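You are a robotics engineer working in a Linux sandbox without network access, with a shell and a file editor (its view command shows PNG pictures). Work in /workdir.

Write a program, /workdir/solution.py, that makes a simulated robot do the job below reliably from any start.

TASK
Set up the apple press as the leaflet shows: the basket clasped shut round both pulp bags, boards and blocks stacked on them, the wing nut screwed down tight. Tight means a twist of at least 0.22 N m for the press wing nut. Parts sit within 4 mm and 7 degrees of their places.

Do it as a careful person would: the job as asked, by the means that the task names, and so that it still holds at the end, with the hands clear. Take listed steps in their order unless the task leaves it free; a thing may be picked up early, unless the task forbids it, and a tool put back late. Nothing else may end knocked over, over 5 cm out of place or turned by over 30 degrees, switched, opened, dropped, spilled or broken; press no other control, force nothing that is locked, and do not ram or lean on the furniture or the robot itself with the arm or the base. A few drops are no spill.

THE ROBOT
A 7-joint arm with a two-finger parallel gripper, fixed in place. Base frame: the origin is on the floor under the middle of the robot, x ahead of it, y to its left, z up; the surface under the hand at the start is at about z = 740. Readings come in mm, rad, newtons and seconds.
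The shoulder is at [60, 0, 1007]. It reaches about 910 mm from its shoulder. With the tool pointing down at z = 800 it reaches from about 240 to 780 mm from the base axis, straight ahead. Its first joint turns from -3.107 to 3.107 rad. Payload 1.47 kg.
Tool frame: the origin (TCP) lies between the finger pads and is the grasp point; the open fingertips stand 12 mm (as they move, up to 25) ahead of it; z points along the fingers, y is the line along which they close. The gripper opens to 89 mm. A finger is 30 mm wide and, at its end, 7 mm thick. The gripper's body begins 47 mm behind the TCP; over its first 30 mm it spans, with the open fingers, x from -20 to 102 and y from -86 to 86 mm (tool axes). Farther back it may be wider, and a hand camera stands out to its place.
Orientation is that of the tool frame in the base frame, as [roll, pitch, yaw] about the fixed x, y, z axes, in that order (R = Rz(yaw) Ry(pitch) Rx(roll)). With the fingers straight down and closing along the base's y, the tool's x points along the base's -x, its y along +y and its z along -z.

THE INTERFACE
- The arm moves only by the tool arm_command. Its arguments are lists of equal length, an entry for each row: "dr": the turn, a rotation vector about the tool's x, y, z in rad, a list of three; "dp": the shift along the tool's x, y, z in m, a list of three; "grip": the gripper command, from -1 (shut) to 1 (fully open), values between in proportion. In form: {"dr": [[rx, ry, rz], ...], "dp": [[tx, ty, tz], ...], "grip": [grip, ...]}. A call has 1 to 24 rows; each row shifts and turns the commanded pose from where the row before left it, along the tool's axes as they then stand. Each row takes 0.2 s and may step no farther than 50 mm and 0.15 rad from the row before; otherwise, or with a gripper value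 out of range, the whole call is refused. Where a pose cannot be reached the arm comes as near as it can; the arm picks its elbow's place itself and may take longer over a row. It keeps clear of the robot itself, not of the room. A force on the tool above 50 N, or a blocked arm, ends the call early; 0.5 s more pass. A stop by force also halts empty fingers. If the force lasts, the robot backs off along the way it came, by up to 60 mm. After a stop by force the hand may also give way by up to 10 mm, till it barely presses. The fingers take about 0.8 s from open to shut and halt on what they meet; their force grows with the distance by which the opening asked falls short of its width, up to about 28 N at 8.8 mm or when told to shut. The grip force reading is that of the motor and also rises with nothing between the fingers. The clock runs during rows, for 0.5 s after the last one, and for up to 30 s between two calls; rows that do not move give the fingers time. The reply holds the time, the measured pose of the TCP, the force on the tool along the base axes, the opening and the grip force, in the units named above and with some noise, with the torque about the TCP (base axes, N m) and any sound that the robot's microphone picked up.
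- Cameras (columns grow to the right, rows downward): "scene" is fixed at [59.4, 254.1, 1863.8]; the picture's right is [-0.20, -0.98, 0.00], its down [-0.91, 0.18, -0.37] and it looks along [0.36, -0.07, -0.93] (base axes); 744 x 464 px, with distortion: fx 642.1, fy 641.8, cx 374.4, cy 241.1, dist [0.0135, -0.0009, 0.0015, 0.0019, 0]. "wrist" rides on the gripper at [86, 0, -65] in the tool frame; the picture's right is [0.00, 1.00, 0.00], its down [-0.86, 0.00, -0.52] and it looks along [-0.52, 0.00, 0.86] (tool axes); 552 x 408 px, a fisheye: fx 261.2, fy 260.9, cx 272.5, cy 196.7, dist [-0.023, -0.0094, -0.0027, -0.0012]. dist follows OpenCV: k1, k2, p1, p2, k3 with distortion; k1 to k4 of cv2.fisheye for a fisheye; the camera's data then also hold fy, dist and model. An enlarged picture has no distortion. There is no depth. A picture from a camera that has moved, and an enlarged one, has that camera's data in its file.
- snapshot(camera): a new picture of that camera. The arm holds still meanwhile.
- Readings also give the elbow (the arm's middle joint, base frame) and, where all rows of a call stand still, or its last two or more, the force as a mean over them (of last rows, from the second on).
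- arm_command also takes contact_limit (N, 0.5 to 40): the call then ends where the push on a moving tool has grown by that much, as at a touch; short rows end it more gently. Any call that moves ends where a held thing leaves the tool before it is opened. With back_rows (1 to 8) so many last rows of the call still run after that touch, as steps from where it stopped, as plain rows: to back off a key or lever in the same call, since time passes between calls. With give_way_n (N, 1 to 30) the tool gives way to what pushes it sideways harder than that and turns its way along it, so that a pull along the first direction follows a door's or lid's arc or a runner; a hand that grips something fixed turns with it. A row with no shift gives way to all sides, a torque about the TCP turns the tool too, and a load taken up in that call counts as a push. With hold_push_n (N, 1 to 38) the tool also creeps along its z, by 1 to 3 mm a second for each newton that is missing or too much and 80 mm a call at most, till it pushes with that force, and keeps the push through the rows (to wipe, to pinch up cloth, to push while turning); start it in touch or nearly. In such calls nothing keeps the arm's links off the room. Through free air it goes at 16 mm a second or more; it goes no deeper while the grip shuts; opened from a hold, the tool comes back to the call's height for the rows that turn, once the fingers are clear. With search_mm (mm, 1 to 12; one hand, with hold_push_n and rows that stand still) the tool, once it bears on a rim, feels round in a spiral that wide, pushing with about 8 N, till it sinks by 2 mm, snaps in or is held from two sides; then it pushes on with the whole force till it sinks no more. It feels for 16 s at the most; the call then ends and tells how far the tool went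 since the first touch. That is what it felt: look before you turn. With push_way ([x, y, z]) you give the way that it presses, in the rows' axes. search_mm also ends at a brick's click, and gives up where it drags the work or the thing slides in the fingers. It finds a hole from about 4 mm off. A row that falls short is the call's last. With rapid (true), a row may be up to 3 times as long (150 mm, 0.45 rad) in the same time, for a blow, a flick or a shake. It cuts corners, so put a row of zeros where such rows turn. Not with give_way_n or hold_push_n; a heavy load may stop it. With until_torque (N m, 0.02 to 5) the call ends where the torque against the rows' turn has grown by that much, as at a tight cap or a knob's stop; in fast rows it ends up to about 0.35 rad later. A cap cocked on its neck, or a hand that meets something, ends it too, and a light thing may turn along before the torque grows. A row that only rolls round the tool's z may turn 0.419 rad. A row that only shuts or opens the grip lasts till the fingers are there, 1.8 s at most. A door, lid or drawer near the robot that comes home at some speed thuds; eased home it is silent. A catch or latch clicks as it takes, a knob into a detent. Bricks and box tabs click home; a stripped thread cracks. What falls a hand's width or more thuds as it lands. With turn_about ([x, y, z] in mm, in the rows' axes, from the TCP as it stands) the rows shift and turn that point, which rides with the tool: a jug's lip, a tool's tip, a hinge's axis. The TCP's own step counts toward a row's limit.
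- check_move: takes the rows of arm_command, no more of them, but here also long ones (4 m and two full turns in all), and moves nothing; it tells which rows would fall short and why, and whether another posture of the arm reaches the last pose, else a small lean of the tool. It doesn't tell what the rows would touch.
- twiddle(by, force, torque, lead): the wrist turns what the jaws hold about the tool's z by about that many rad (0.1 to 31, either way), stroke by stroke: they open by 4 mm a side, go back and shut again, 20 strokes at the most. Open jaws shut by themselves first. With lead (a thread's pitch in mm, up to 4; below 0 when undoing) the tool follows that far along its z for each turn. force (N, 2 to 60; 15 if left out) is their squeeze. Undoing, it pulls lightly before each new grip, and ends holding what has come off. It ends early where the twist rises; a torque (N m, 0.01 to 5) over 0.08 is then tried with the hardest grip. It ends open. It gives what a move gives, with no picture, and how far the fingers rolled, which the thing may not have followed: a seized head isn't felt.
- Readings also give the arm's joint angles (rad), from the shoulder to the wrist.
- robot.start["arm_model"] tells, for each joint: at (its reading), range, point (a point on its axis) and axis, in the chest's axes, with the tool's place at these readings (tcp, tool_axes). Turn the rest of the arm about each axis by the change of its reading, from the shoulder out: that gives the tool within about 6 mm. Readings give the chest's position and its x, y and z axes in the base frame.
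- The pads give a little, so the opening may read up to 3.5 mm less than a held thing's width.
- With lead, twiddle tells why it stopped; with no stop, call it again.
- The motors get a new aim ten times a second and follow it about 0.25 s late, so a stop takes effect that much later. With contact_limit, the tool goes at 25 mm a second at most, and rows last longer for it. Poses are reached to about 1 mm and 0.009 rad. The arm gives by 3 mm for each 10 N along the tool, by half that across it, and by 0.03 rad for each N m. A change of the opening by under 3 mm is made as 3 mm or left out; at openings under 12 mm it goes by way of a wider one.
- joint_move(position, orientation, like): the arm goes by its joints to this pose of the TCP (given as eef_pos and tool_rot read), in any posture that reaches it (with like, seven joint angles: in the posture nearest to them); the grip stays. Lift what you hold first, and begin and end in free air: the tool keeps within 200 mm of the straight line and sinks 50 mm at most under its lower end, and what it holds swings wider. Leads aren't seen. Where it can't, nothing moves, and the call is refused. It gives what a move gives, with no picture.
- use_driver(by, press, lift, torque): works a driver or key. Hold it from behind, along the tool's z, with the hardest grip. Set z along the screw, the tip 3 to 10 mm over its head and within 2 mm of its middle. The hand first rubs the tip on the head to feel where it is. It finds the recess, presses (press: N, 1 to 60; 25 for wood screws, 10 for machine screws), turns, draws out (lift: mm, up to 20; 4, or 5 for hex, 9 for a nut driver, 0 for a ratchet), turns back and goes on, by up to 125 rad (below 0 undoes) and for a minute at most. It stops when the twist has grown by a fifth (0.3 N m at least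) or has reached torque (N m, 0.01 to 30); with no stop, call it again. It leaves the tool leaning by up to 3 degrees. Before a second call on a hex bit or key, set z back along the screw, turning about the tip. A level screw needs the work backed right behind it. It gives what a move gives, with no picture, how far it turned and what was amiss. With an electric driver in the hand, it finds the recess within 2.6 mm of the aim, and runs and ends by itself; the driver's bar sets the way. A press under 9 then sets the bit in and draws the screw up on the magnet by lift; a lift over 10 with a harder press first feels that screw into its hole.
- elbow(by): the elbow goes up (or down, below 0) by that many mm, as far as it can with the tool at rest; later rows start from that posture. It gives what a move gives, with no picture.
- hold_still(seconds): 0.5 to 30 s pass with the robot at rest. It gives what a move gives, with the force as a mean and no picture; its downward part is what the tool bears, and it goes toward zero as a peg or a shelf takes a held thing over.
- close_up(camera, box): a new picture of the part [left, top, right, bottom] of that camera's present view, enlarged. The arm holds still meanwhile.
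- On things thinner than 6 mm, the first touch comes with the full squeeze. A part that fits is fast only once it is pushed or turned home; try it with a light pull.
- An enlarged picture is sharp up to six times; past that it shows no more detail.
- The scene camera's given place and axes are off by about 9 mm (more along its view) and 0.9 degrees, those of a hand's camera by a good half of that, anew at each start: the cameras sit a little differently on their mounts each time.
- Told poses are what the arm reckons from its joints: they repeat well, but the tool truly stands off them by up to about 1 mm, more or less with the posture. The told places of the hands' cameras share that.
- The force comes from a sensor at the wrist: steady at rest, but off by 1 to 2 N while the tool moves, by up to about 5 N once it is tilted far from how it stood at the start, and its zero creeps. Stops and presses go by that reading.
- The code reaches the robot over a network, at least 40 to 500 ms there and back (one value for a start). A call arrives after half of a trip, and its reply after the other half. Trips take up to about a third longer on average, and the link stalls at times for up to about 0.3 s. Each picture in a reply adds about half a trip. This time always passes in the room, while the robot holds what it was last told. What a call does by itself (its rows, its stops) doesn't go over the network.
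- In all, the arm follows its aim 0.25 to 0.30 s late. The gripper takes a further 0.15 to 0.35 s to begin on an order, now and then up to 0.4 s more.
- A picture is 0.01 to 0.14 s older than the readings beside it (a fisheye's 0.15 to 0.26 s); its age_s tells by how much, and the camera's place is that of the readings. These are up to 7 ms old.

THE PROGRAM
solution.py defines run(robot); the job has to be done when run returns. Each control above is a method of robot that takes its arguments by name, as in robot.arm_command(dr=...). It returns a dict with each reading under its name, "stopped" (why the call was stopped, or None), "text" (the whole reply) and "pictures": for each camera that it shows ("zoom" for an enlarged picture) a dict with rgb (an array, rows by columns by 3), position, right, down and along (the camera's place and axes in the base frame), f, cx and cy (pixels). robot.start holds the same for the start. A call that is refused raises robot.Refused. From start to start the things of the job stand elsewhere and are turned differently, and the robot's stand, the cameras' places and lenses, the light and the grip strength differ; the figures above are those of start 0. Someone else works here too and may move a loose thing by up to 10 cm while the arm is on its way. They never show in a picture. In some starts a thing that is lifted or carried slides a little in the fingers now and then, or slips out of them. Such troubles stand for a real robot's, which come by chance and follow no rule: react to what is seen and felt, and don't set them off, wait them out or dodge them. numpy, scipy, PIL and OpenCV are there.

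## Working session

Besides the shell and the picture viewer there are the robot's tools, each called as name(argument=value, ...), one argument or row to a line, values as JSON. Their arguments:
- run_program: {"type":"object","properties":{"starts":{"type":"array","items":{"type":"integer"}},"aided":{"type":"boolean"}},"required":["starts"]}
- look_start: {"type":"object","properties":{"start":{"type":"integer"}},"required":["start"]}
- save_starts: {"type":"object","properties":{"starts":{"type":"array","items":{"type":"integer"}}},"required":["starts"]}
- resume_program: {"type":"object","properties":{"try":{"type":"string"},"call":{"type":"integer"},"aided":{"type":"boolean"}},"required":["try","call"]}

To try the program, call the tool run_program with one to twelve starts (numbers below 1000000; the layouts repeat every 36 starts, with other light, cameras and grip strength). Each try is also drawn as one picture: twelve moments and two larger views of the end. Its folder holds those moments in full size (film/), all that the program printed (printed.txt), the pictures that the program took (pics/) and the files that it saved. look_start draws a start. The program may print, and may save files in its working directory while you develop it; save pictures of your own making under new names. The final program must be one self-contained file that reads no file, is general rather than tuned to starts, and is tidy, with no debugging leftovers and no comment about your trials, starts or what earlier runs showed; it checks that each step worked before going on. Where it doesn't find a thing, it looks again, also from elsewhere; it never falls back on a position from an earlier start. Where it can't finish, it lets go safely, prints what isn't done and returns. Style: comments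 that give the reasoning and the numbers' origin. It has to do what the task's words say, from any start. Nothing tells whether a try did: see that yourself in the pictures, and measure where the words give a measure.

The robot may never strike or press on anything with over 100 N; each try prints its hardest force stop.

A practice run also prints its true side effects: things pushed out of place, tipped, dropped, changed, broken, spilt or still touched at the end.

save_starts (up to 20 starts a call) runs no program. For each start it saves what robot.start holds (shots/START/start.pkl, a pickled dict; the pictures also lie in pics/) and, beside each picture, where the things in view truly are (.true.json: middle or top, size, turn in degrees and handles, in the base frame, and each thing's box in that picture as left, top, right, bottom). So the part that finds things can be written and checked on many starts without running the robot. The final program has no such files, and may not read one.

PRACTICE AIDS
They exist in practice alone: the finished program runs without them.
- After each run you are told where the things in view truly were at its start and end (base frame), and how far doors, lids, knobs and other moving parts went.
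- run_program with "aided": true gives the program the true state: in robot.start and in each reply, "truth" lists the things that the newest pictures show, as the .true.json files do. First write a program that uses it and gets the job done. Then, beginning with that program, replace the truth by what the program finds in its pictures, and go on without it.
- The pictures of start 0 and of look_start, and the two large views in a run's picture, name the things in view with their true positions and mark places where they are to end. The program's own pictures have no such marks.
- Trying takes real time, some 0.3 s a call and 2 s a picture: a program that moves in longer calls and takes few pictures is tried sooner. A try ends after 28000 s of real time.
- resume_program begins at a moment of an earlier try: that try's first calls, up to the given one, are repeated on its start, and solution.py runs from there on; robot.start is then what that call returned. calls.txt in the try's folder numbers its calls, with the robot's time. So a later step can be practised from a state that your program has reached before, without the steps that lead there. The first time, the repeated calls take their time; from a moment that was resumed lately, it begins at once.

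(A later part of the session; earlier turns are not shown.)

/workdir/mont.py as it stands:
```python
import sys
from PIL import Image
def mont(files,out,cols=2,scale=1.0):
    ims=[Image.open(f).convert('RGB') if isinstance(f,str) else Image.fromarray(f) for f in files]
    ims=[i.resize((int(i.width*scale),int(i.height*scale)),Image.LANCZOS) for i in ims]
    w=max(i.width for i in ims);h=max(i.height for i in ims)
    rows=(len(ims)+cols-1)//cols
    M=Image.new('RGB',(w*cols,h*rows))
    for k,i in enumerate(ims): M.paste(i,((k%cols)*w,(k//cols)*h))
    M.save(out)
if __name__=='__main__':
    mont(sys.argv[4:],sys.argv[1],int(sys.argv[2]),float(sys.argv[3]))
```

View /workdir/tmp/a.png

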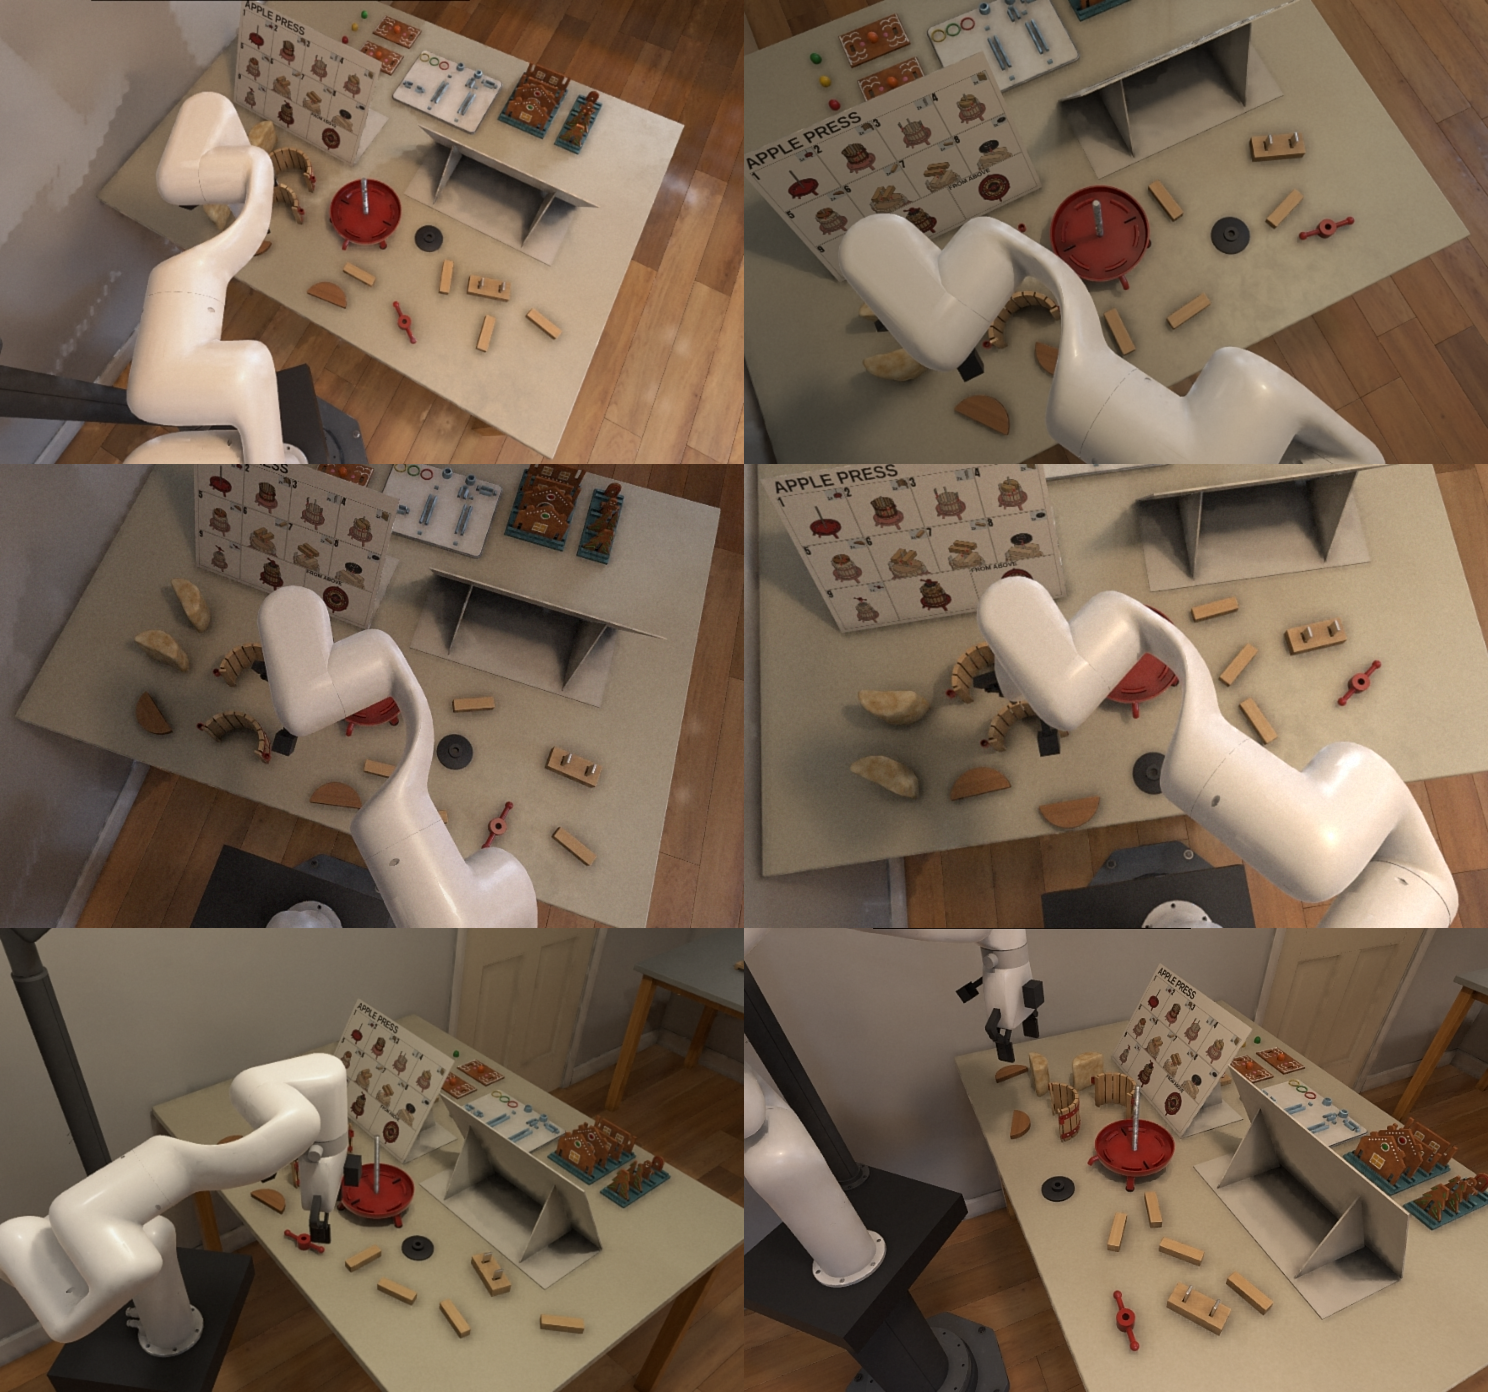

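View /workdir/tmp/b.png

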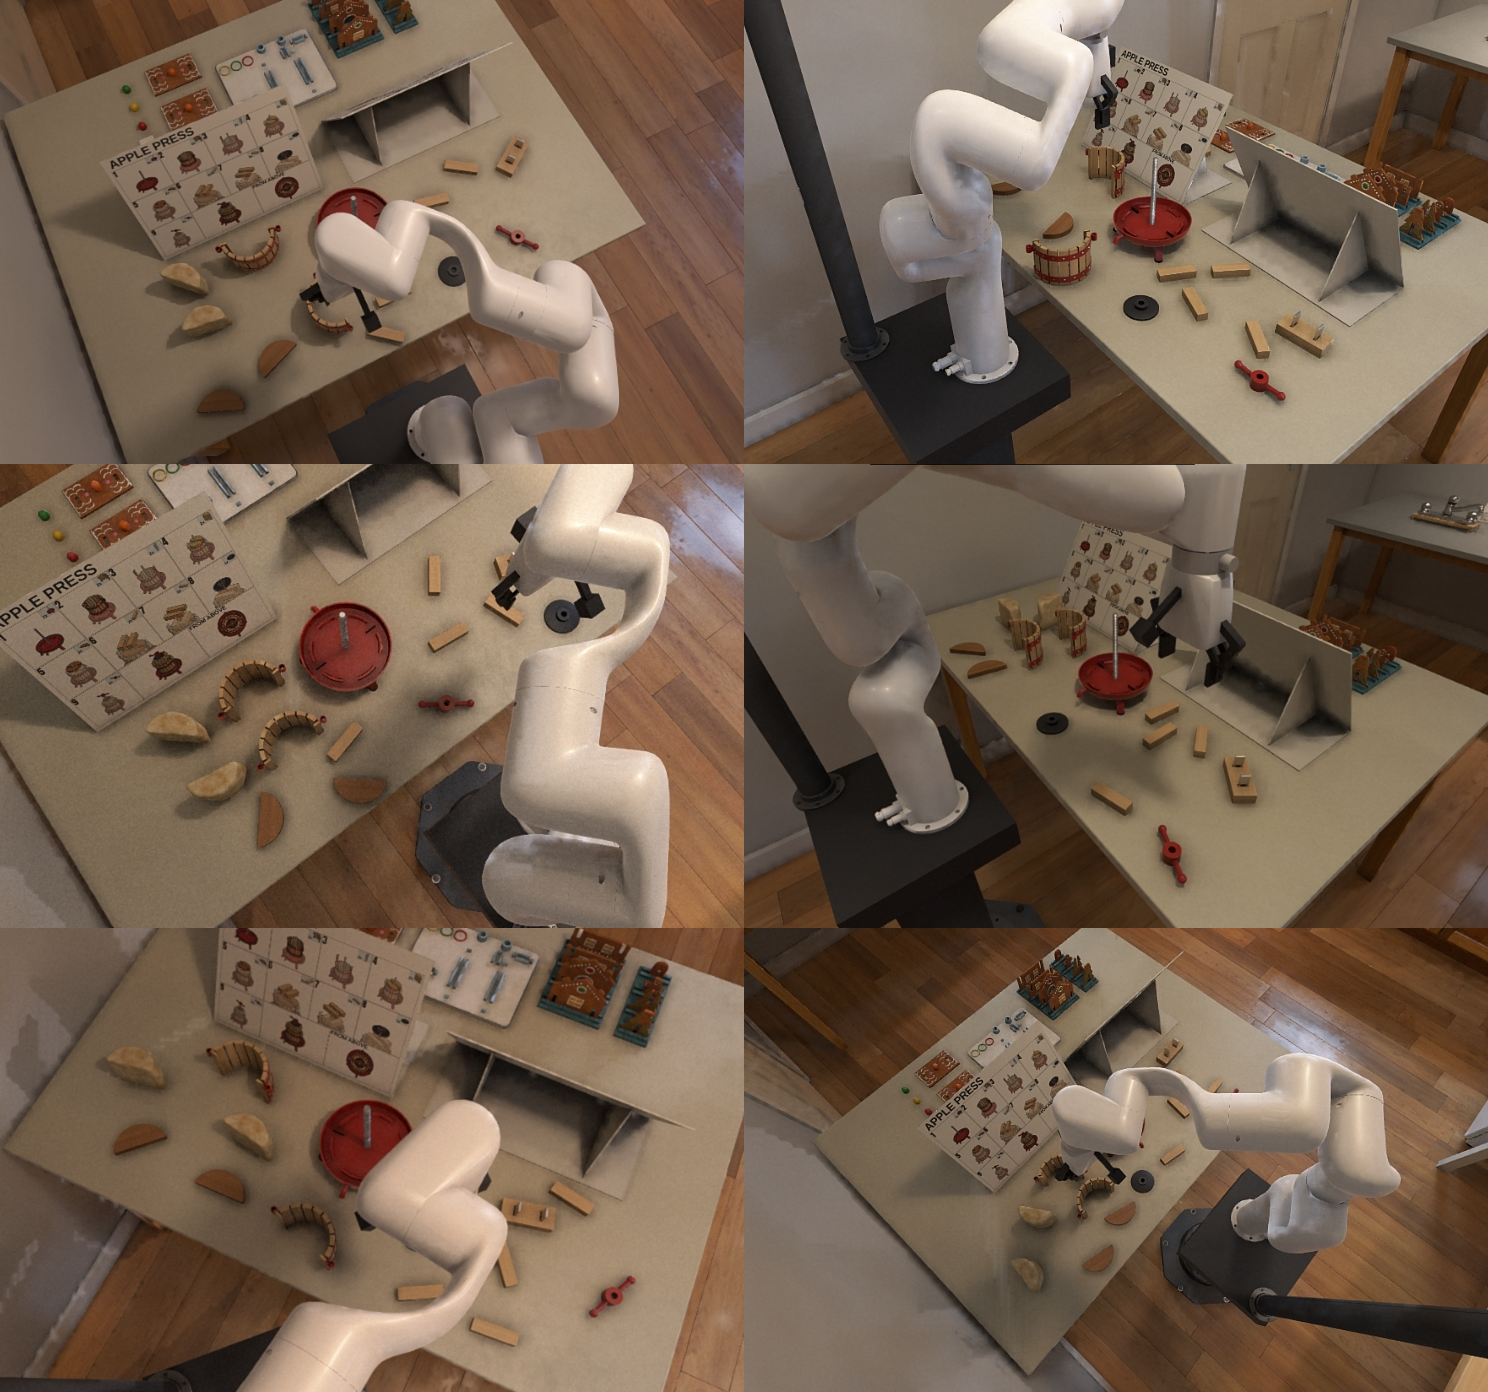

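View /workdir/tmp/c.png

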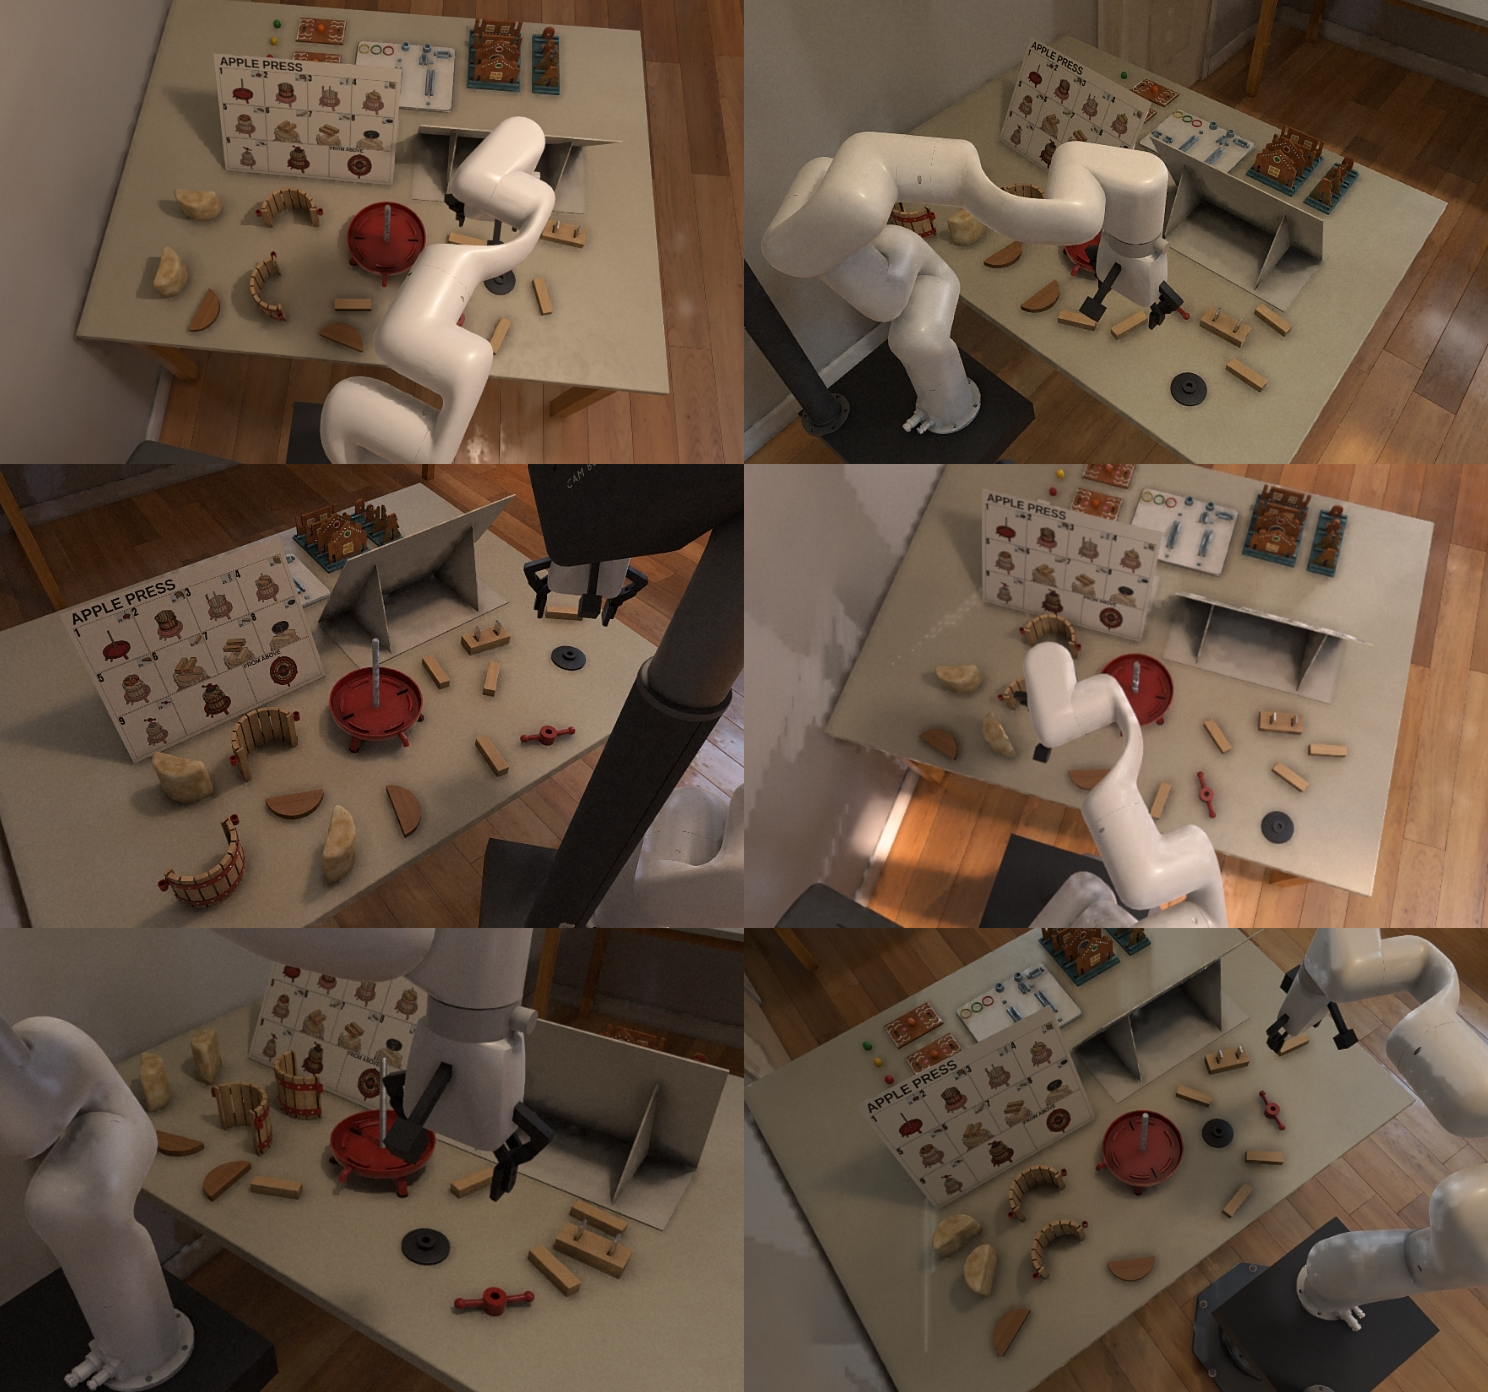

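```bash
cd /workdir; cat > solution.py <<'EOF'
import numpy as np, time, pickle, os, sys
from scipy.spatial.transform import Rotation as Rot
def run(robot):
    print(os.getcwd(), os.path.exists('/workdir/mont.py'), sys.version)
    def show(tag,r,t0):
        print(tag, 'real %.2f'%(time.time()-t0), {k:(v if k!='pictures' else list(v)) for k,v in r.items() if k not in('text','truth','chest position','chest axes')})
    t0=time.time()
    r=robot.arm_command(dr=[[0,0,0]]*4,dp=[[0,-0.04,0]]*4,grip=[1]*4); show('move',r,t0); print(r['text'])
    t0=time.time()
    r=robot.hold_still(seconds=0.5); show('hold',r,t0); print(r['text'])
    for i in range(3):
        t0=time.time()
        r=robot.arm_command(dr=[[0,0,0]],dp=[[0,0,0]],grip=[1]); show('zero',r,t0)
    t0=time.time()
    r=robot.snapshot(camera='wrist'); show('snap',r,t0); print(r['text'])
    t0=time.time()
    r=robot.close_up(camera='wrist',box=[180,100,360,240]); show('close',r,t0); print(r['text'])
    print({k:(v if k!='rgb' else v.shape) for k,v in r['pictures']['zoom'].items()})
    t0=time.time()
    r=robot.close_up(camera='wrist',box=[0,0,552,408]); show('close',r,t0); print(r['text'])
    print({k:(v if k!='rgb' else v.shape) for k,v in r['pictures']['zoom'].items()})
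    r=robot.close_up(camera='wrist',box=[60,200,220,400]); show('close',r,t0); print(r['text'])
    print({k:(v if k!='rgb' else v.shape) for k,v in r['pictures']['zoom'].items()})
    t0=time.time()
    r=robot.check_move(dr=[[0,0,3.0]],dp=[[-0.5,0,0]],grip=[1]); show('check',r,t0); print(r['text'])
    for g in (0.5,0,-0.5,-0.8,-1):
        t0=time.time()
        r=robot.arm_command(dr=[[0,0,0]],dp=[[0,0,0]],grip=[g]); show('grip',r,t0)
    r=robot.snapshot(camera='wrist')
    t0=time.time()
    r=robot.joint_move(position=[400,-200,1100],orientation=[3.1416,0,2.0]); show('jm',r,t0); print(r['text'])
    t0=time.time()
    r=robot.arm_command(dr=[[0,0,0.4]]*4,dp=[[0,0,0]]*4,grip=[1]*4); show('roll',r,t0); print(r['text'])
    t0=time.time()
    r=robot.arm_command(dr=[[0,0,0]]*24,dp=[[0,0,0.002]]*24,grip=[1]*24,contact_limit=3); show('cl',r,t0); print(r['text'])
EOF
```

```text
(no output)
```

run_program(
  starts=[0],
)

```text
start 0: the program ran to its end; ended at 29 s after 19 calls; force stops 0; side effects: none; picture: runs/004_start0/film.png
truly, at the start (base frame, mm): press pan middle [499.0, 162.0, 847.0], turned -90.0 degrees; basket half middle [454.0, 396.0, 787.0], turned -87.0 degrees; steel clasp middle [521.0, -236.0, 769.0], turned -106.0 degrees; apple pulp bag middle [574.0, 514.0, 784.0], turned -21.0 degrees; half-moon board middle [298.0, 348.0, 747.0], turned -82.0 degrees; basket half middle [588.0, 367.0, 787.0], turned -86.0 degrees; steel clasp middle [507.0, -284.0, 769.0], turned -106.0 degrees; apple pulp bag middle [367.0, 399.0, 784.0], turned -90.0 degrees; half-moon board middle [415.0, 565.0, 747.0], turned 166.0 degrees; press block middle [409.0, -142.0, 750.0], turned 133.0 degrees; press block middle [455.0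, 10.0, 750.0], turned 4.0 degrees; press block middle [385.0, -251.0, 750.0], turned -30.0 degrees; press block middle [442.0, -348.0, 750.0], turned -171.0 degrees; thrust plate middle [552.0, -118.0, 748.0], turned 98.0 degrees; press wing nut middle [334.0, -12.0, 752.0], turned 63.0 degrees
truly, at the end (base frame, mm): press pan middle [499.0, 162.0, 847.0], turned -90.0 degrees; basket half middle [454.0, 396.0, 787.0], turned -87.0 degrees; steel clasp middle [521.0, -236.0, 769.0], turned -106.0 degrees; apple pulp bag middle [574.0, 514.0, 784.0], turned -21.0 degrees; half-moon board middle [298.0, 348.0, 747.0], turned -82.0 degrees; basket half middle [588.0, 367.0, 787.0], turned -86.0 degrees; steel clasp middle [507.0, -284.0, 769.0], turned -106.0 degrees; apple pulp bag middle [367.0, 399.0, 784.0], turned -90.0 degrees; half-moon board middle [415.0, 565.0, 747.0], turned 166.0 degrees; press block middle [409.0, -142.0, 750.0], turned 133.0 degrees; press block middle [455.0, 10.0, 750.0], turned 4.0 degrees; press block middle [385.0, -251.0, 750.0], turned -30.0 degrees; press block middle [442.0, -348.0, 750.0], turned -171.0 degrees; thrust plate middle [552.0, -118.0, 748.0], turned 98.0 degrees; press wing nut middle [334.0, -12.0, 752.0], turned 63.0 degrees; clasp holder middle [515.0, -258.0, 752.0], turned -106.0 degrees
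24, 2.054, -0.656, 1.789, -2.604], 'elbow': [30.9, -218.1, 1206.9], "joints allow a turn about the tool's z of": [6.283, -1.047], 'pictures': []}
jm real 0.53 {'stopped': None, 'time': 21.4, 'eef_pos': [400.3, -201.3, 1100.2], 'tool_rot': [-3.14, -0.002, 1.995], 'ft_force': [-0.2, -0.2, -0.2], 'ft_torque': [0.02, -0.04, 0.0], 'finger_gap': 0.0, 'grip_force': 22.4, 'joint angles': [0.86, -0.668, -0.967, 1.906, -0.538, 1.648, -2.028], 'elbow': [-9.9, -148.0, 1255.1], 'pictures': []}
time: 21.4
eef_pos: [400.3, -201.3, 1100.2]
tool_rot: [-3.14, -0.002, 1.995]
ft_force: [-0.2, -0.2, -0.2]
ft_torque: [0.02, -0.04, 0.0]
finger_gap: 0.0
grip_force: 22.4
joint angles: [0.86, -0.668, -0.967, 1.906, -0.538, 1.648, -2.028]
elbow: [-9.9, -148.0, 1255.1]
chest position: [-0.1, -0.0, 1007.1]
chest axes: [[1.0, -0.0001, 0.0], [0.0001, 1.0, 0.0], [0.0, 0.0, 1.0]]
roll real 0.42 {'stopped': None, 'time': 23.3, 'eef_pos': [399.7, -199.8, 1099.4], 'tool_rot': [-3.14, 0.002, 0.398], 'ft_force': [-0.2, 0.2, -0.3], 'ft_torque': [-0.03, -0.01, -0.01], 'finger_gap': 88.7, 'grip_force': 0.1, 'joint angles': [0.466, -0.429, -0.782, 1.936, -0.297, 1.525, -0.651], 'elbow': [-2.1, -73.1, 1289.0], "joints allow a turn about the tool's z of": [3.84, -3.142], 'pictures': []}
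time: 23.3
eef_pos: [399.7, -199.8, 1099.4]
tool_rot: [-3.14, 0.002, 0.398]
ft_force: [-0.2, 0.2, -0.3]
ft_torque: [-0.03, -0.01, -0.01]
finger_gap: 88.7
grip_force: 0.1
joint angles: [0.466, -0.429, -0.782, 1.936, -0.297, 1.525, -0.651]
elbow: [-2.1, -73.1, 1289.0]
joints allow a turn about the tool's z of: [3.84, -3.142]
chest position: [-0.1, -0.0, 1007.1]
chest axes: [[1.0, 0.0, 0.0], [0.0, 1.0, 0.0], [0.0, 0.0, 1.0]]
cl real 1.01 {'stopped': None, 'time': 29.2, 'eef_pos': [400.5, -199.8, 1052.3], 'tool_rot': [-3.14, 0.002, 0.4], 'ft_force': [0.1, -0.3, -0.2], 'ft_torque': [0.07, 0.04, 0.0], 'finger_gap': 88.7, 'grip_force': 0.0, 'joint angles': [0.473, -0.452, -0.817, 2.075, -0.33, 1.4, -0.632], 'elbow': [-8.2, -78.0, 1286.1], "joints allow a turn about the tool's z of": [3.84, -3.142], 'pictures': []}
time: 29.2
eef_pos: [400.5, -199.8, 1052.3]
tool_rot: [-3.14, 0.002, 0.4]
ft_force: [0.1, -0.3, -0.2]
ft_torque: [0.07, 0.04, 0.0]
finger_gap: 88.7
grip_force: 0.0
joint angles: [0.473, -0.452, -0.817, 2.075, -0.33, 1.4, -0.632]
elbow: [-8.2, -78.0, 1286.1]
joints allow a turn about the tool's z of: [3.84, -3.142]
chest position: [-0.1, -0.0, 1007.1]
chest axes: [[1.0, 0.0, 0.0], [0.0, 1.0, 0.0], [0.0, 0.0, 1.0]]
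```

```bash
cd /workdir; D=$(ls -d runs/* | tail -1); cat $D/printed.txt | cut -c1-520; ls $D/pics
```

```text
/workdir/runs/004_start0 True 3.13.15 (main, Aug  5 2026, 12:25:43) [GCC 15.3.0]
move real 0.38 {'stopped': None, 'time': 1.7, 'eef_pos': [396.5, -57.0, 1094.6], 'tool_rot': [3.139, 0.0, 3.141], 'ft_force': [0.0, -0.8, 0.0], 'ft_torque': [0.12, -0.01, 0.0], 'finger_gap': 88.7, 'grip_force': 0.1, 'joint angles': [1.262, -0.948, -0.824, 2.054, -0.656, 1.789, -2.606], 'elbow': [31.1, -218.9, 1207.0], "joints allow a turn about the tool's z of": [6.283, -1.047], 'pictures': []}
time: 1.7
eef_pos: [396.5, -57.0, 1094.6]
tool_rot: [3.139, 0.0, 3.141]
ft_force: [0.0, -0.8, 0.0]
ft_torque: [0.12, -0.01, 0.0]
finger_gap: 88.7
grip_force: 0.1
joint angles: [1.262, -0.948, -0.824, 2.054, -0.656, 1.789, -2.606]
elbow: [31.1, -218.9, 1207.0]
joints allow a turn about the tool's z of: [6.283, -1.047]
chest position: [-0.1, -0.0, 1007.1]
chest axes: [[1.0, 0.0, 0.0], [0.0, 1.0, 0.0], [0.0, 0.0, 1.0]]
hold real 0.27 {'stopped': None, 'time': 3.1, 'eef_pos': [396.8, -56.3, 1094.3], 'tool_rot': [-3.14, -0.002, 3.14], 'ft_force': [-0.1, -0.4, -0.2], 'mean force': [-0.18, -0.4, -0.27], 'ft_torque': [0.05, -0.02, 0.01], 'finger_gap': 88.7, 'grip_force': 0.0, 'joint angles': [1.264, -0.946, -0.824, 2.054, -0.656, 1.789, -2.604], 'elbow': [30.9, -218.1, 1206.9], 'pictures': []}
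time: 3.1
eef_pos: [396.8, -56.3, 1094.3]
tool_rot: [-3.14, -0.002, 3.14]
ft_force: [-0.1, -0.4, -0.2]
mean force: [-0.18, -0.4, -0.27]
ft_torque: [0.05, -0.02, 0.01]
finger_gap: 88.7
grip_force: 0.0
joint angles: [1.264, -0.946, -0.824, 2.054, -0.656, 1.789, -2.604]
elbow: [30.9, -218.1, 1206.9]
chest position: [-0.1, -0.0, 1007.1]
chest axes: [[1.0, 0.0, 0.0], [0.0, 1.0, 0.0], [0.0, 0.0, 1.0]]
zero real 0.25 {'stopped': None, 'time': 4.4, 'eef_pos': [396.8, -56.3, 1094.3], 'tool_rot': [-3.14, 0.0, 3.14], 'ft_force': [-0.2, -0.3, -0.1], 'mean force': [-0.13, -0.37, -0.26], 'ft_torque': [0.05, -0.03, 0.01], 'finger_gap': 88.7, 'grip_force': 0.0, 'joint angles': [1.264, -0.946, -0.824, 2.054, -0.656, 1.789, -2.604], 'elbow': [30.9, -218.1, 1206.9], "joints allow a turn about the tool's z of": [6.283, -1.047], 'pictures': []}
zero real 0.24 {'stopped': None, 'time': 5.6, 'eef_pos': [396.8, -56.3, 1094.3], 'tool_rot': [-3.14, 0.0, 3.14], 'ft_force': [-0.3, -0.3, -0.2], 'mean force': [-0.15, -0.38, -0.25], 'ft_torque': [0.05, -0.04, 0.01], 'finger_gap': 88.7, 'grip_force': 0.0, 'joint angles': [1.264, -0.946, -0.824, 2.054, -0.656, 1.789, -2.604], 'elbow': [30.9, -218.1, 1206.9], "joints allow a turn about the tool's z of": [6.283, -1.047], 'pictures': []}
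zero real 0.52 {'stopped': None, 'time': 6.9, 'eef_pos': [396.8, -56.3, 1094.3], 'tool_rot': [-3.14, 0.0, 3.14], 'ft_force': [-0.3, -0.4, -0.4], 'mean force': [-0.13, -0.35, -0.26], 'ft_torque': [0.06, -0.04, 0.01], 'finger_gap': 88.7, 'grip_force': 0.0, 'joint angles': [1.264, -0.946, -0.824, 2.054, -0.656, 1.789, -2.604], 'elbow': [30.9, -218.1, 1206.9], "joints allow a turn about the tool's z of": [6.283, -1.047], 'pictures': []}
snap real 0.71 {'stopped': None, 'taken': '', 'pictures': ['wrist']}
taken
close real 0.56 {'stopped': None, '2.78 times; it has an f, cx and cy of its own': '', 'pictures': ['zoom']}
2.78 times; it has an f, cx and cy of its own
{'position': array([ 310.1,  -56.9, 1159.4]), 'right': array([ 9.0e-04,  1.0e+00, -2.4e-03]), 'down': array([8.563e-01, 4.000e-04, 5.166e-01]), 'along': array([ 0.5166, -0.0025, -0.8563]), 'f': 725.2, 'cx': 284.2, 'cy': 361.1, 'age_s': 0.195, 'rgb': (552, 552, 3)}
close real 0.66 {'stopped': None, '0.49 times; it has an f, cx and cy of its own': '', 'pictures': ['zoom']}
0.49 times; it has an f, cx and cy of its own
{'position': array([ 310.1,  -56.9, 1159.4]), 'right': array([ 9.0e-04,  1.0e+00, -2.4e-03]), 'down': array([8.563e-01, 5.000e-04, 5.166e-01]), 'along': array([ 0.5166, -0.0025, -0.8562]), 'f': 128.7, 'cx': 275.8, 'cy': 275.8, 'age_s': 0.207, 'rgb': (552, 552, 3)}
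close real 1.33 {'stopped': None, '0.99 times; it has an f, cx and cy of its own': '', 'pictures': ['zoom']}
0.99 times; it has an f, cx and cy of its own
{'position': array([ 310.1,  -56.9, 1159.4]), 'right': array([ 9.0e-04,  1.0e+00, -2.4e-03]), 'down': array([8.563e-01, 5.000e-04, 5.166e-01]), 'along': array([ 0.5166, -0.0025, -0.8563]), 'f': 259.0, 'cx': 555.1, 'cy': -3.4, 'age_s': 0.183, 'rgb': (552, 552, 3)}
check real 0.33 {'stopped': None, 'would fall short': 'row 1 (row 1: the arm is stretched; short by 208.0 mm and 1.257 rad; no clear posture reaches the last pose from here)', 'pictures': []}
would fall short: row 1 (row 1: the arm is stretched; short by 208.0 mm and 1.257 rad; no clear posture reaches the last pose from here)
grip real 0.31 {'stopped': None, 'time': 11.9, 'eef_pos': [396.8, -56.3, 1094.3], 'tool_rot': [-3.14, -0.002, 3.14], 'ft_force': [-0.2, -0.4, -0.3], 'mean force': [-0.11, -0.32, -0.33], 'ft_torque': [0.06, -0.03, 0.01], 'finger_gap': 66.9, 'grip_force': 0.1, 'joint angles': [1.264, -0.946, -0.824, 2.054, -0.656, 1.789, -2.604], 'elbow': [30.9, -218.1, 1206.9], "joints allow a turn about the tool's z of": [6.283, -1.047], 'pictures': []}
grip real 0.50 {'stopped': None, 'time': 13.5, 'eef_pos': [396.8, -56.3, 1094.3], 'tool_rot': [-3.14, 0.0, 3.14], 'ft_force': [0.2, -0.3, -0.4], 'mean force': [-0.11, -0.32, -0.32], 'ft_torque': [0.04, 0.03, 0.01], 'finger_gap': 44.8, 'grip_force': 0.1, 'joint angles': [1.264, -0.946, -0.824, 2.054, -0.656, 1.789, -2.604], 'elbow': [30.9, -218.1, 1206.9], "joints allow a turn about the tool's z of": [6.283, -1.047], 'pictures': []}
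grip real 0.32 {'stopped': None, 'time': 15.3, 'eef_pos': [396.8, -56.3, 1094.3], 'tool_rot': [-3.14, 0.0, 3.14], 'ft_force': [-0.1, -0.2, -0.3], 'mean force': [-0.13, -0.34, -0.33], 'ft_torque': [0.04, -0.02, 0.01], 'finger_gap': 22.0, 'grip_force': 0.0, 'joint angles': [1.264, -0.946, -0.824, 2.054, -0.656, 1.789, -2.604], 'elbow': [30.9, -218.1, 1206.9], "joints allow a turn about the tool's z of": [6.283, -1.047], 'pictures': []}
grip real 0.31 {'stopped': None, 'time': 16.9, 'eef_pos': [396.8, -56.3, 1094.3], 'tool_rot': [-3.14, 0.0, 3.14], 'ft_force': [-0.2, -0.2, -0.4], 'mean force': [-0.12, -0.33, -0.35], 'ft_torque': [0.03, -0.02, 0.01], 'finger_gap': 8.0, 'grip_force': 0.0, 'joint angles': [1.264, -0.946, -0.824, 2.054, -0.656, 1.789, -2.604], 'elbow': [30.9, -218.1, 1206.9], "joints allow a turn about the tool's z of": [6.283, -1.047], 'pictures': []}
grip real 0.34 {'stopped': None, 'time': 18.6, 'eef_pos': [396.8, -56.3, 1094.3], 'tool_rot': [-3.14, -0.002, 3.14], 'ft_force': [-0.3, -0.3, -0.4], 'mean force': [-0.13, -0.33, -0.37], 'ft_torque': [0.05, -0.04, 0.0], 'finger_gap': 0.0, 'grip_force': 22.6, 'joint angles': [1.264, -0.946, -0.824, 2.054, -0.656, 1.789, -2.604], 'elbow': [30.9, -218.1, 1206.9], "joints allow a turn about the tool's z of": [6.283, -1.047], 'pictures': []}
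jm real 0.53 {'stopped': None, 'time': 21.4, 'eef_pos': [400.3, -201.3, 1100.2], 'tool_rot': [-3.14, -0.002, 1.995], 'ft_force': [-0.2, -0.2, -0.2], 'ft_torque': [0.02, -0.04, 0.0], 'finger_gap': 0.0, 'grip_force': 22.4, 'joint angles': [0.86, -0.668, -0.967, 1.906, -0.538, 1.648, -2.028], 'elbow': [-9.9, -148.0, 1255.1], 'pictures': []}
time: 21.4
eef_pos: [400.3, -201.3, 1100.2]
tool_rot: [-3.14, -0.002, 1.995]
ft_force: [-0.2, -0.2, -0.2]
ft_torque: [0.02, -0.04, 0.0]
finger_gap: 0.0
grip_force: 22.4
joint angles: [0.86, -0.668, -0.967, 1.906, -0.538, 1.648, -2.028]
elbow: [-9.9, -148.0, 1255.1]
chest position: [-0.1, -0.0, 1007.1]
chest axes: [[1.0, -0.0001, 0.0], [0.0001, 1.0, 0.0], [0.0, 0.0, 1.0]]
roll real 0.42 {'stopped': None, 'time': 23.3, 'eef_pos': [399.7, -199.8, 1099.4], 'tool_rot': [-3.14, 0.002, 0.398], 'ft_force': [-0.2, 0.2, -0.3], 'ft_torque': [-0.03, -0.01, -0.01], 'finger_gap': 88.7, 'grip_force': 0.1, 'joint angles': [0.466, -0.429, -0.782, 1.936, -0.297, 1.525, -0.651], 'elbow': [-2.1, -73.1, 1289.0], "joints allow a turn about the tool's z of": [3.84, -3.142], 'pictures': []}
time: 23.3
eef_pos: [399.7, -199.8, 1099.4]
tool_rot: [-3.14, 0.002, 0.398]
ft_force: [-0.2, 0.2, -0.3]
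ft_torque: [-0.03, -0.01, -0.01]
finger_gap: 88.7
grip_force: 0.1
joint angles: [0.466, -0.429, -0.782, 1.936, -0.297, 1.525, -0.651]
elbow: [-2.1, -73.1, 1289.0]
joints allow a turn about the tool's z of: [3.84, -3.142]
chest position: [-0.1, -0.0, 1007.1]
chest axes: [[1.0, 0.0, 0.0], [0.0, 1.0, 0.0], [0.0, 0.0, 1.0]]
cl real 1.01 {'stopped': None, 'time': 29.2, 'eef_pos': [400.5, -199.8, 1052.3], 'tool_rot': [-3.14, 0.002, 0.4], 'ft_force': [0.1, -0.3, -0.2], 'ft_torque': [0.07, 0.04, 0.0], 'finger_gap': 88.7, 'grip_force': 0.0, 'joint angles': [0.473, -0.452, -0.817, 2.075, -0.33, 1.4, -0.632], 'elbow': [-8.2, -78.0, 1286.1], "joints allow a turn about the tool's z of": [3.84, -3.142], 'pictures': []}
time: 29.2
eef_pos: [400.5, -199.8, 1052.3]
tool_rot: [-3.14, 0.002, 0.4]
ft_force: [0.1, -0.3, -0.2]
ft_torque: [0.07, 0.04, 0.0]
finger_gap: 88.7
grip_force: 0.0
joint angles: [0.473, -0.452, -0.817, 2.075, -0.33, 1.4, -0.632]
elbow: [-8.2, -78.0, 1286.1]
joints allow a turn about the tool's z of: [3.84, -3.142]
chest position: [-0.1, -0.0, 1007.1]
chest axes: [[1.0, 0.0, 0.0], [0.0, 1.0, 0.0], [0.0, 0.0, 1.0]]
000_scene.json
000_scene.png
000_wrist.json
000_wrist.png
007_wrist.json
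007_wrist.png
008_zoom.json
008_zoom.png
009_zoom.json
009_zoom.png
010_zoom.json
010_zoom.png
019_wrist.json
019_wrist.png
```

```bash
cd /workdir; mkdir -p dev
cat > dev/lib0.py <<'EOF'
import numpy as np, cv2, pickle
from scipy.spatial.transform import Rotation as Rot
def rot(v): return Rot.from_rotvec(v).as_matrix()
def Rz(a): return rot([0,0,a])
def down(yaw, tilt=0.0):
    """tool pointing down, its x axis along yaw; tilt about tool y"""
    return Rz(yaw) @ np.diag([1.,-1,-1]) @ rot([0,tilt,0])
CAM_P=np.array([86.,0,-65])
class Arm:
    def __init__(s,robot):
        s.robot=robot; s.r=robot.start; s.grip=1.0; s.log=open('log.txt','w'); s.pics=[]
    def say(s,*a): print(*a,file=s.log,flush=True)
    @property
    def p(s): return np.array(s.r['eef_pos'])
    @property
    def R(s): return Rot.from_euler('xyz',s.r['tool_rot']).as_matrix()
    def rows(s,p,R,step=40.,turn=0.14):
        p0,R0=s.p,s.R
        w=Rot.from_matrix(R0.T@R).as_rotvec()
        n=max(1,int(np.ceil(np.linalg.norm(p-p0)/step)),int(np.ceil(np.linalg.norm(w)/turn)))
        dp=[((R0@rot(w*i/n)).T@(p-p0)/n/1000).tolist() for i in range(n)]
        return [(w/n).tolist()]*n,dp
    def go(s,p,R=None,step=40.,turn=0.14,settle=1,**kw):
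        R=s.R if R is None else R
        dr,dp=s.rows(np.array(p,float),R,step,turn)
        dr=dr+[[0,0,0]]*settle; dp=dp+[[0,0,0]]*settle
        for i in range(0,len(dr),24):
            s.r=s.robot.arm_command(dr=dr[i:i+24],dp=dp[i:i+24],grip=[s.grip]*len(dr[i:i+24]),**kw)
            if s.r['stopped']: break
        s.say('go',np.round(p,1),'->',s.r['eef_pos'],s.r['tool_rot'],'F',s.r['ft_force'],'T',s.r['ft_torque'],'gap',s.r['finger_gap'],'q',s.r['joint angles'],s.r['stopped'] or '',{k:v for k,v in s.r.items() if k not in KNOWN})
        return s.r['stopped']
    def fine(s,p,R=None,**kw):
        R=s.R if R is None else R
        s.go(p,R,**kw); s.go(p,R)
    def jaws(s,mm):
        s.grip=-1.0 if mm is None else float(np.clip(mm/44.4-1,-1,1))
        s.r=s.robot.arm_command(dr=[[0,0,0]]*2,dp=[[0,0,0]]*2,grip=[s.grip]*2)
        s.say('jaws',mm,s.r['finger_gap'],s.r['grip_force'],s.r['eef_pos'],'F',s.r['ft_force'],'T',s.r['ft_torque'],{k:v for k,v in s.r.items() if k not in KNOWN})
        return s.r['finger_gap']
    def zoom(s,box,cam='wrist',tag=''):
        r=s.robot.close_up(camera=cam,box=[int(round(b)) for b in box])
        pic=r['pictures']['zoom']; pic['tcp']=s.p; pic['R']=s.R; pic['tag']=tag; pic['cam']=cam; pic['gap']=s.r['finger_gap']; pic['truth']=r.get('truth')
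        s.pics.append(pic); return pic
    def snap(s,cam='wrist',tag=''):
        r=s.robot.snapshot(camera=cam)
        pic=r['pictures'][cam]; pic['tcp']=s.p; pic['R']=s.R; pic['tag']=tag; pic['cam']=cam; pic['gap']=s.r['finger_gap']; pic['truth']=r.get('truth')
        s.pics.append(pic); return pic
    def cam(s):
        w=dict(s.robot.start['pictures']['wrist'])
        R0=Rot.from_euler('xyz',s.robot.start['tool_rot']).as_matrix(); p0=np.array(s.robot.start['eef_pos'])
        for k in('right','down','along'): w[k]=s.R@R0.T@np.array(w[k])
        w['position']=s.p+s.R@R0.T@(np.array(w['position'])-p0)
        return w
    def zoom_at(s,P,rad,cam='wrist',tag=''):
        c=s.cam() if cam=='wrist' else s.robot.start['pictures']['scene']
        uv=project(c,np.array([P],float))[0]; h=c['f']*rad/np.linalg.norm(P-np.array(c['position']))
        H,W=c['rgb'].shape[:2]
        return s.zoom([max(0,uv[0]-h),max(0,uv[1]-h),min(W,uv[0]+h),min(H,uv[1]+h)],cam,tag)
    def save(s): pickle.dump(s.pics,open('pics.pkl','wb'))
KNOWN={'stopped','time','eef_pos','tool_rot','ft_force','ft_torque','finger_gap','grip_force','joint angles','elbow','chest position','chest axes','text','pictures','truth','mean force',"joints allow a turn about the tool's z of"}
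def project(c,P):
    A=np.array([c['right'],c['down'],c['along']]); X=(P-np.array(c['position']))@A.T
    if c.get('model')=='fisheye':
        r=np.hypot(X[:,0],X[:,1]); th=np.arctan2(r,X[:,2]); k=c['dist']
        d=th*(1+k[0]*th**2+k[1]*th**4+k[2]*th**6+k[3]*th**8)/np.maximum(r,1e-9)
    else: d=1/X[:,2]
    return np.c_[c['f']*X[:,0]*d+c['cx'],c.get('fy',c['f'])*X[:,1]*d+c['cy']]
def aim(P,yaw,dist,tilt=0.0):
    """tool pose whose camera axis goes through P from dist away"""
    R=down(yaw,tilt); al=R@np.array([-0.5168,0,0.8562])
    return np.array(P,float)-al*dist-R@CAM_P,R
EOF
cat > solution.py <<'EOF'
import sys; sys.path.insert(0,'/workdir/dev')
from lib0 import *
def run(robot):
    a=Arm(robot)
    items=[('pan',[514,162,800],125,330),('spindle',[514,162,940],35,220),('basket',[454,396,800],95,260),('bag',[574,514,790],70,250),('board',[298,348,750],65,230),('block',[455,10,750],55,200),('plate',[552,-118,750],50,190),('holder',[515,-258,765],60,190),('nut',[334,-12,752],65,190)]
    for name,P,rad,d in items:
        P=np.array(P,float)
        for yaw,tilt in [(180,0),(180,0.5),(110,0),(250,0),(250,-0.25)] if name not in('spindle',) else [(180,0),(110,0),(250,0)]:
            p,R=aim(P,np.radians(yaw),d,tilt)
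            if name in('pan',) : p,R=aim(P,np.radians(yaw),d+30,tilt)
            a.go([a.p[0],a.p[1],1060]); a.go([p[0],p[1],1060],R)
            if tilt<0 or name in ('basket','bag') and p[2]<880: p,R=aim(P,np.radians(yaw),d+60,tilt)
            a.go(p,R,settle=2,contact_limit=5)
            a.zoom_at(P,rad,tag=name); a.snap(tag=name)
    a.go([a.p[0],a.p[1],1060]); a.go([400,100,1060],down(np.pi))
    a.save()
EOF
```

```text
(no output)
```

run_program(
  starts=[0],
  aided=true,
)

```text
start 0: the program ran to its end; ended at 483 s after 217 calls; force stops 0; side effects: none; picture: runs/005_start0/film.png
truly, at the start (base frame, mm): press pan middle [499.0, 162.0, 847.0], turned -90.0 degrees; basket half middle [454.0, 396.0, 787.0], turned -87.0 degrees; steel clasp middle [521.0, -236.0, 769.0], turned -106.0 degrees; apple pulp bag middle [574.0, 514.0, 784.0], turned -21.0 degrees; half-moon board middle [298.0, 348.0, 747.0], turned -82.0 degrees; basket half middle [588.0, 367.0, 787.0], turned -86.0 degrees; steel clasp middle [507.0, -284.0, 769.0], turned -106.0 degrees; apple pulp bag middle [367.0, 399.0, 784.0], turned -90.0 degrees; half-moon board middle [415.0, 565.0, 747.0], turned 166.0 degrees; press block middle [409.0, -142.0, 750.0], turned 133.0 degrees; press block middle [455.0, 10.0, 750.0], turned 4.0 degrees; press block middle [385.0, -251.0, 750.0], turned -30.0 degrees; press block middle [442.0, -348.0, 750.0], turned -171.0 degrees; thrust plate middle [552.0, -118.0, 748.0], turned 98.0 degrees; press wing nut middle [334.0, -12.0, 752.0], turned 63.0 degrees
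truly, at the end (base frame, mm): press pan middle [499.0, 162.0, 847.0], turned -90.0 degrees; basket half middle [454.0, 396.0, 787.0], turned -87.0 degrees; steel clasp middle [521.0, -236.0, 769.0], turned -106.0 degrees; apple pulp bag middle [574.0, 514.0, 784.0], turned -21.0 degrees; half-moon board middle [298.0, 348.0, 747.0], turned -82.0 degrees; basket half middle [588.0, 367.0, 787.0], turned -86.0 degrees; steel clasp middle [507.0, -284.0, 769.0], turned -106.0 degrees; apple pulp bag middle [392.0, 323.0, 784.0], turned -89.0 degrees; half-moon board middle [415.0, 565.0, 747.0], turned 166.0 degrees; press block middle [409.0, -142.0, 750.0], turned 133.0 degrees; press block middle [455.0, 10.0, 750.0], turned 4.0 degrees; press block middle [385.0, -251.0, 750.0], turned -30.0 degrees; press block middle [442.0, -348.0, 750.0], turned -171.0 degrees; thrust plate middle [552.0, -118.0, 748.0], turned 98.0 degrees; press wing nut middle [334.0, -12.0, 752.0], turned 63.0 degrees
```

```bash
cd /workdir; python3 - <<'EOF'
import pickle
from mont import mont
P=pickle.load(open('runs/005_start0/pics.pkl','rb'))
Z=[p for p in P if p.get('model')!='fisheye']
print([(i,p['tag']) for i,p in enumerate(Z)])
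mont([Z[i]['rgb'] for i in (0,1,2,5,8,9)],'tmp/a.png',3)
mont([Z[i]['rgb'] for i in (10,11,12,13,14,15)],'tmp/b.png',3)
mont([Z[i]['rgb'] for i in (19,20,28,29,33,35)],'tmp/c.png',3)
EOF
grep -c go runs/005_start0/log.txt; cut -c1-200 runs/005_start0/log.txt | sed -n '1,6p'
```

```text
[(0, 'pan'), (1, 'pan'), (2, 'pan'), (3, 'pan'), (4, 'pan'), (5, 'spindle'), (6, 'spindle'), (7, 'spindle'), (8, 'basket'), (9, 'basket'), (10, 'basket'), (11, 'basket'), (12, 'basket'), (13, 'bag'), (14, 'bag'), (15, 'bag'), (16, 'bag'), (17, 'bag'), (18, 'board'), (19, 'board'), (20, 'board'), (21, 'board'), (22, 'board'), (23, 'block'), (24, 'block'), (25, 'block'), (26, 'block'), (27, 'block'), (28, 'plate'), (29, 'plate'), (30, 'plate'), (31, 'plate'), (32, 'plate'), (33, 'holder'), (34, 'holder'), (35, 'holder'), (36, 'holder'), (37, 'holder'), (38, 'nut'), (39, 'nut'), (40, 'nut'), (41, 'nut'), (42, 'nut')]
131
go [ 396.8  103.3 1060. ] -> [396.8, 103.8, 1059.9] [-3.14, 0.0, 3.14] F [-0.3, -0.2, -0.2] T [0.05, -0.04, -0.01] gap 88.7 q [1.45, -0.73, -0.812, 2.157, -0.506, 1.541, -2.339]  {}
go [ 414.  162. 1060.] -> [414.1, 161.5, 1060.5] [-3.138, 0.0, 3.14] F [-0.2, -0.2, -0.1] T [0.04, -0.02, 0.0] gap 88.7 q [1.59, -0.564, -0.892, 2.061, -0.435, 1.471, -2.313]  {}
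go [ 414.   162.  1043.2] -> [413.9, 161.7, 1042.8] [3.136, 0.0, 3.14] F [-0.2, -0.2, 0.1] T [0.04, -0.04, 0.01] gap 88.7 q [1.581, -0.572, -0.906, 2.114, -0.443, 1.417, -2.309]  {}
go [ 413.9  161.7 1060. ] -> [413.7, 162.1, 1060.2] [3.136, 0.0, 3.14] F [-0.1, -0.1, -0.1] T [0.02, -0.02, 0.01] gap 88.7 q [1.581, -0.565, -0.888, 2.066, -0.429, 1.463, -2.316]  {}
go [ 542.8  162.  1060. ] -> [543.0, 163.0, 1059.3] [-3.14, -0.501, -3.135] F [0.2, -0.2, -0.1] T [0.05, 0.04, 0.02] gap 88.7 q [2.957, -0.843, -2.079, 0.815, -0.436, 2.189, -2.51]  {}
go [ 542.8  162.  1061.4] -> [542.7, 161.6, 1061.5] [-3.14, -0.499, 3.14] F [0.2, 0.2, -0.4] T [0.0, 0.06, 0.04] gap 88.7 q [2.953, -0.841, -2.075, 0.812, -0.433, 2.19, -2.503]  {}
```

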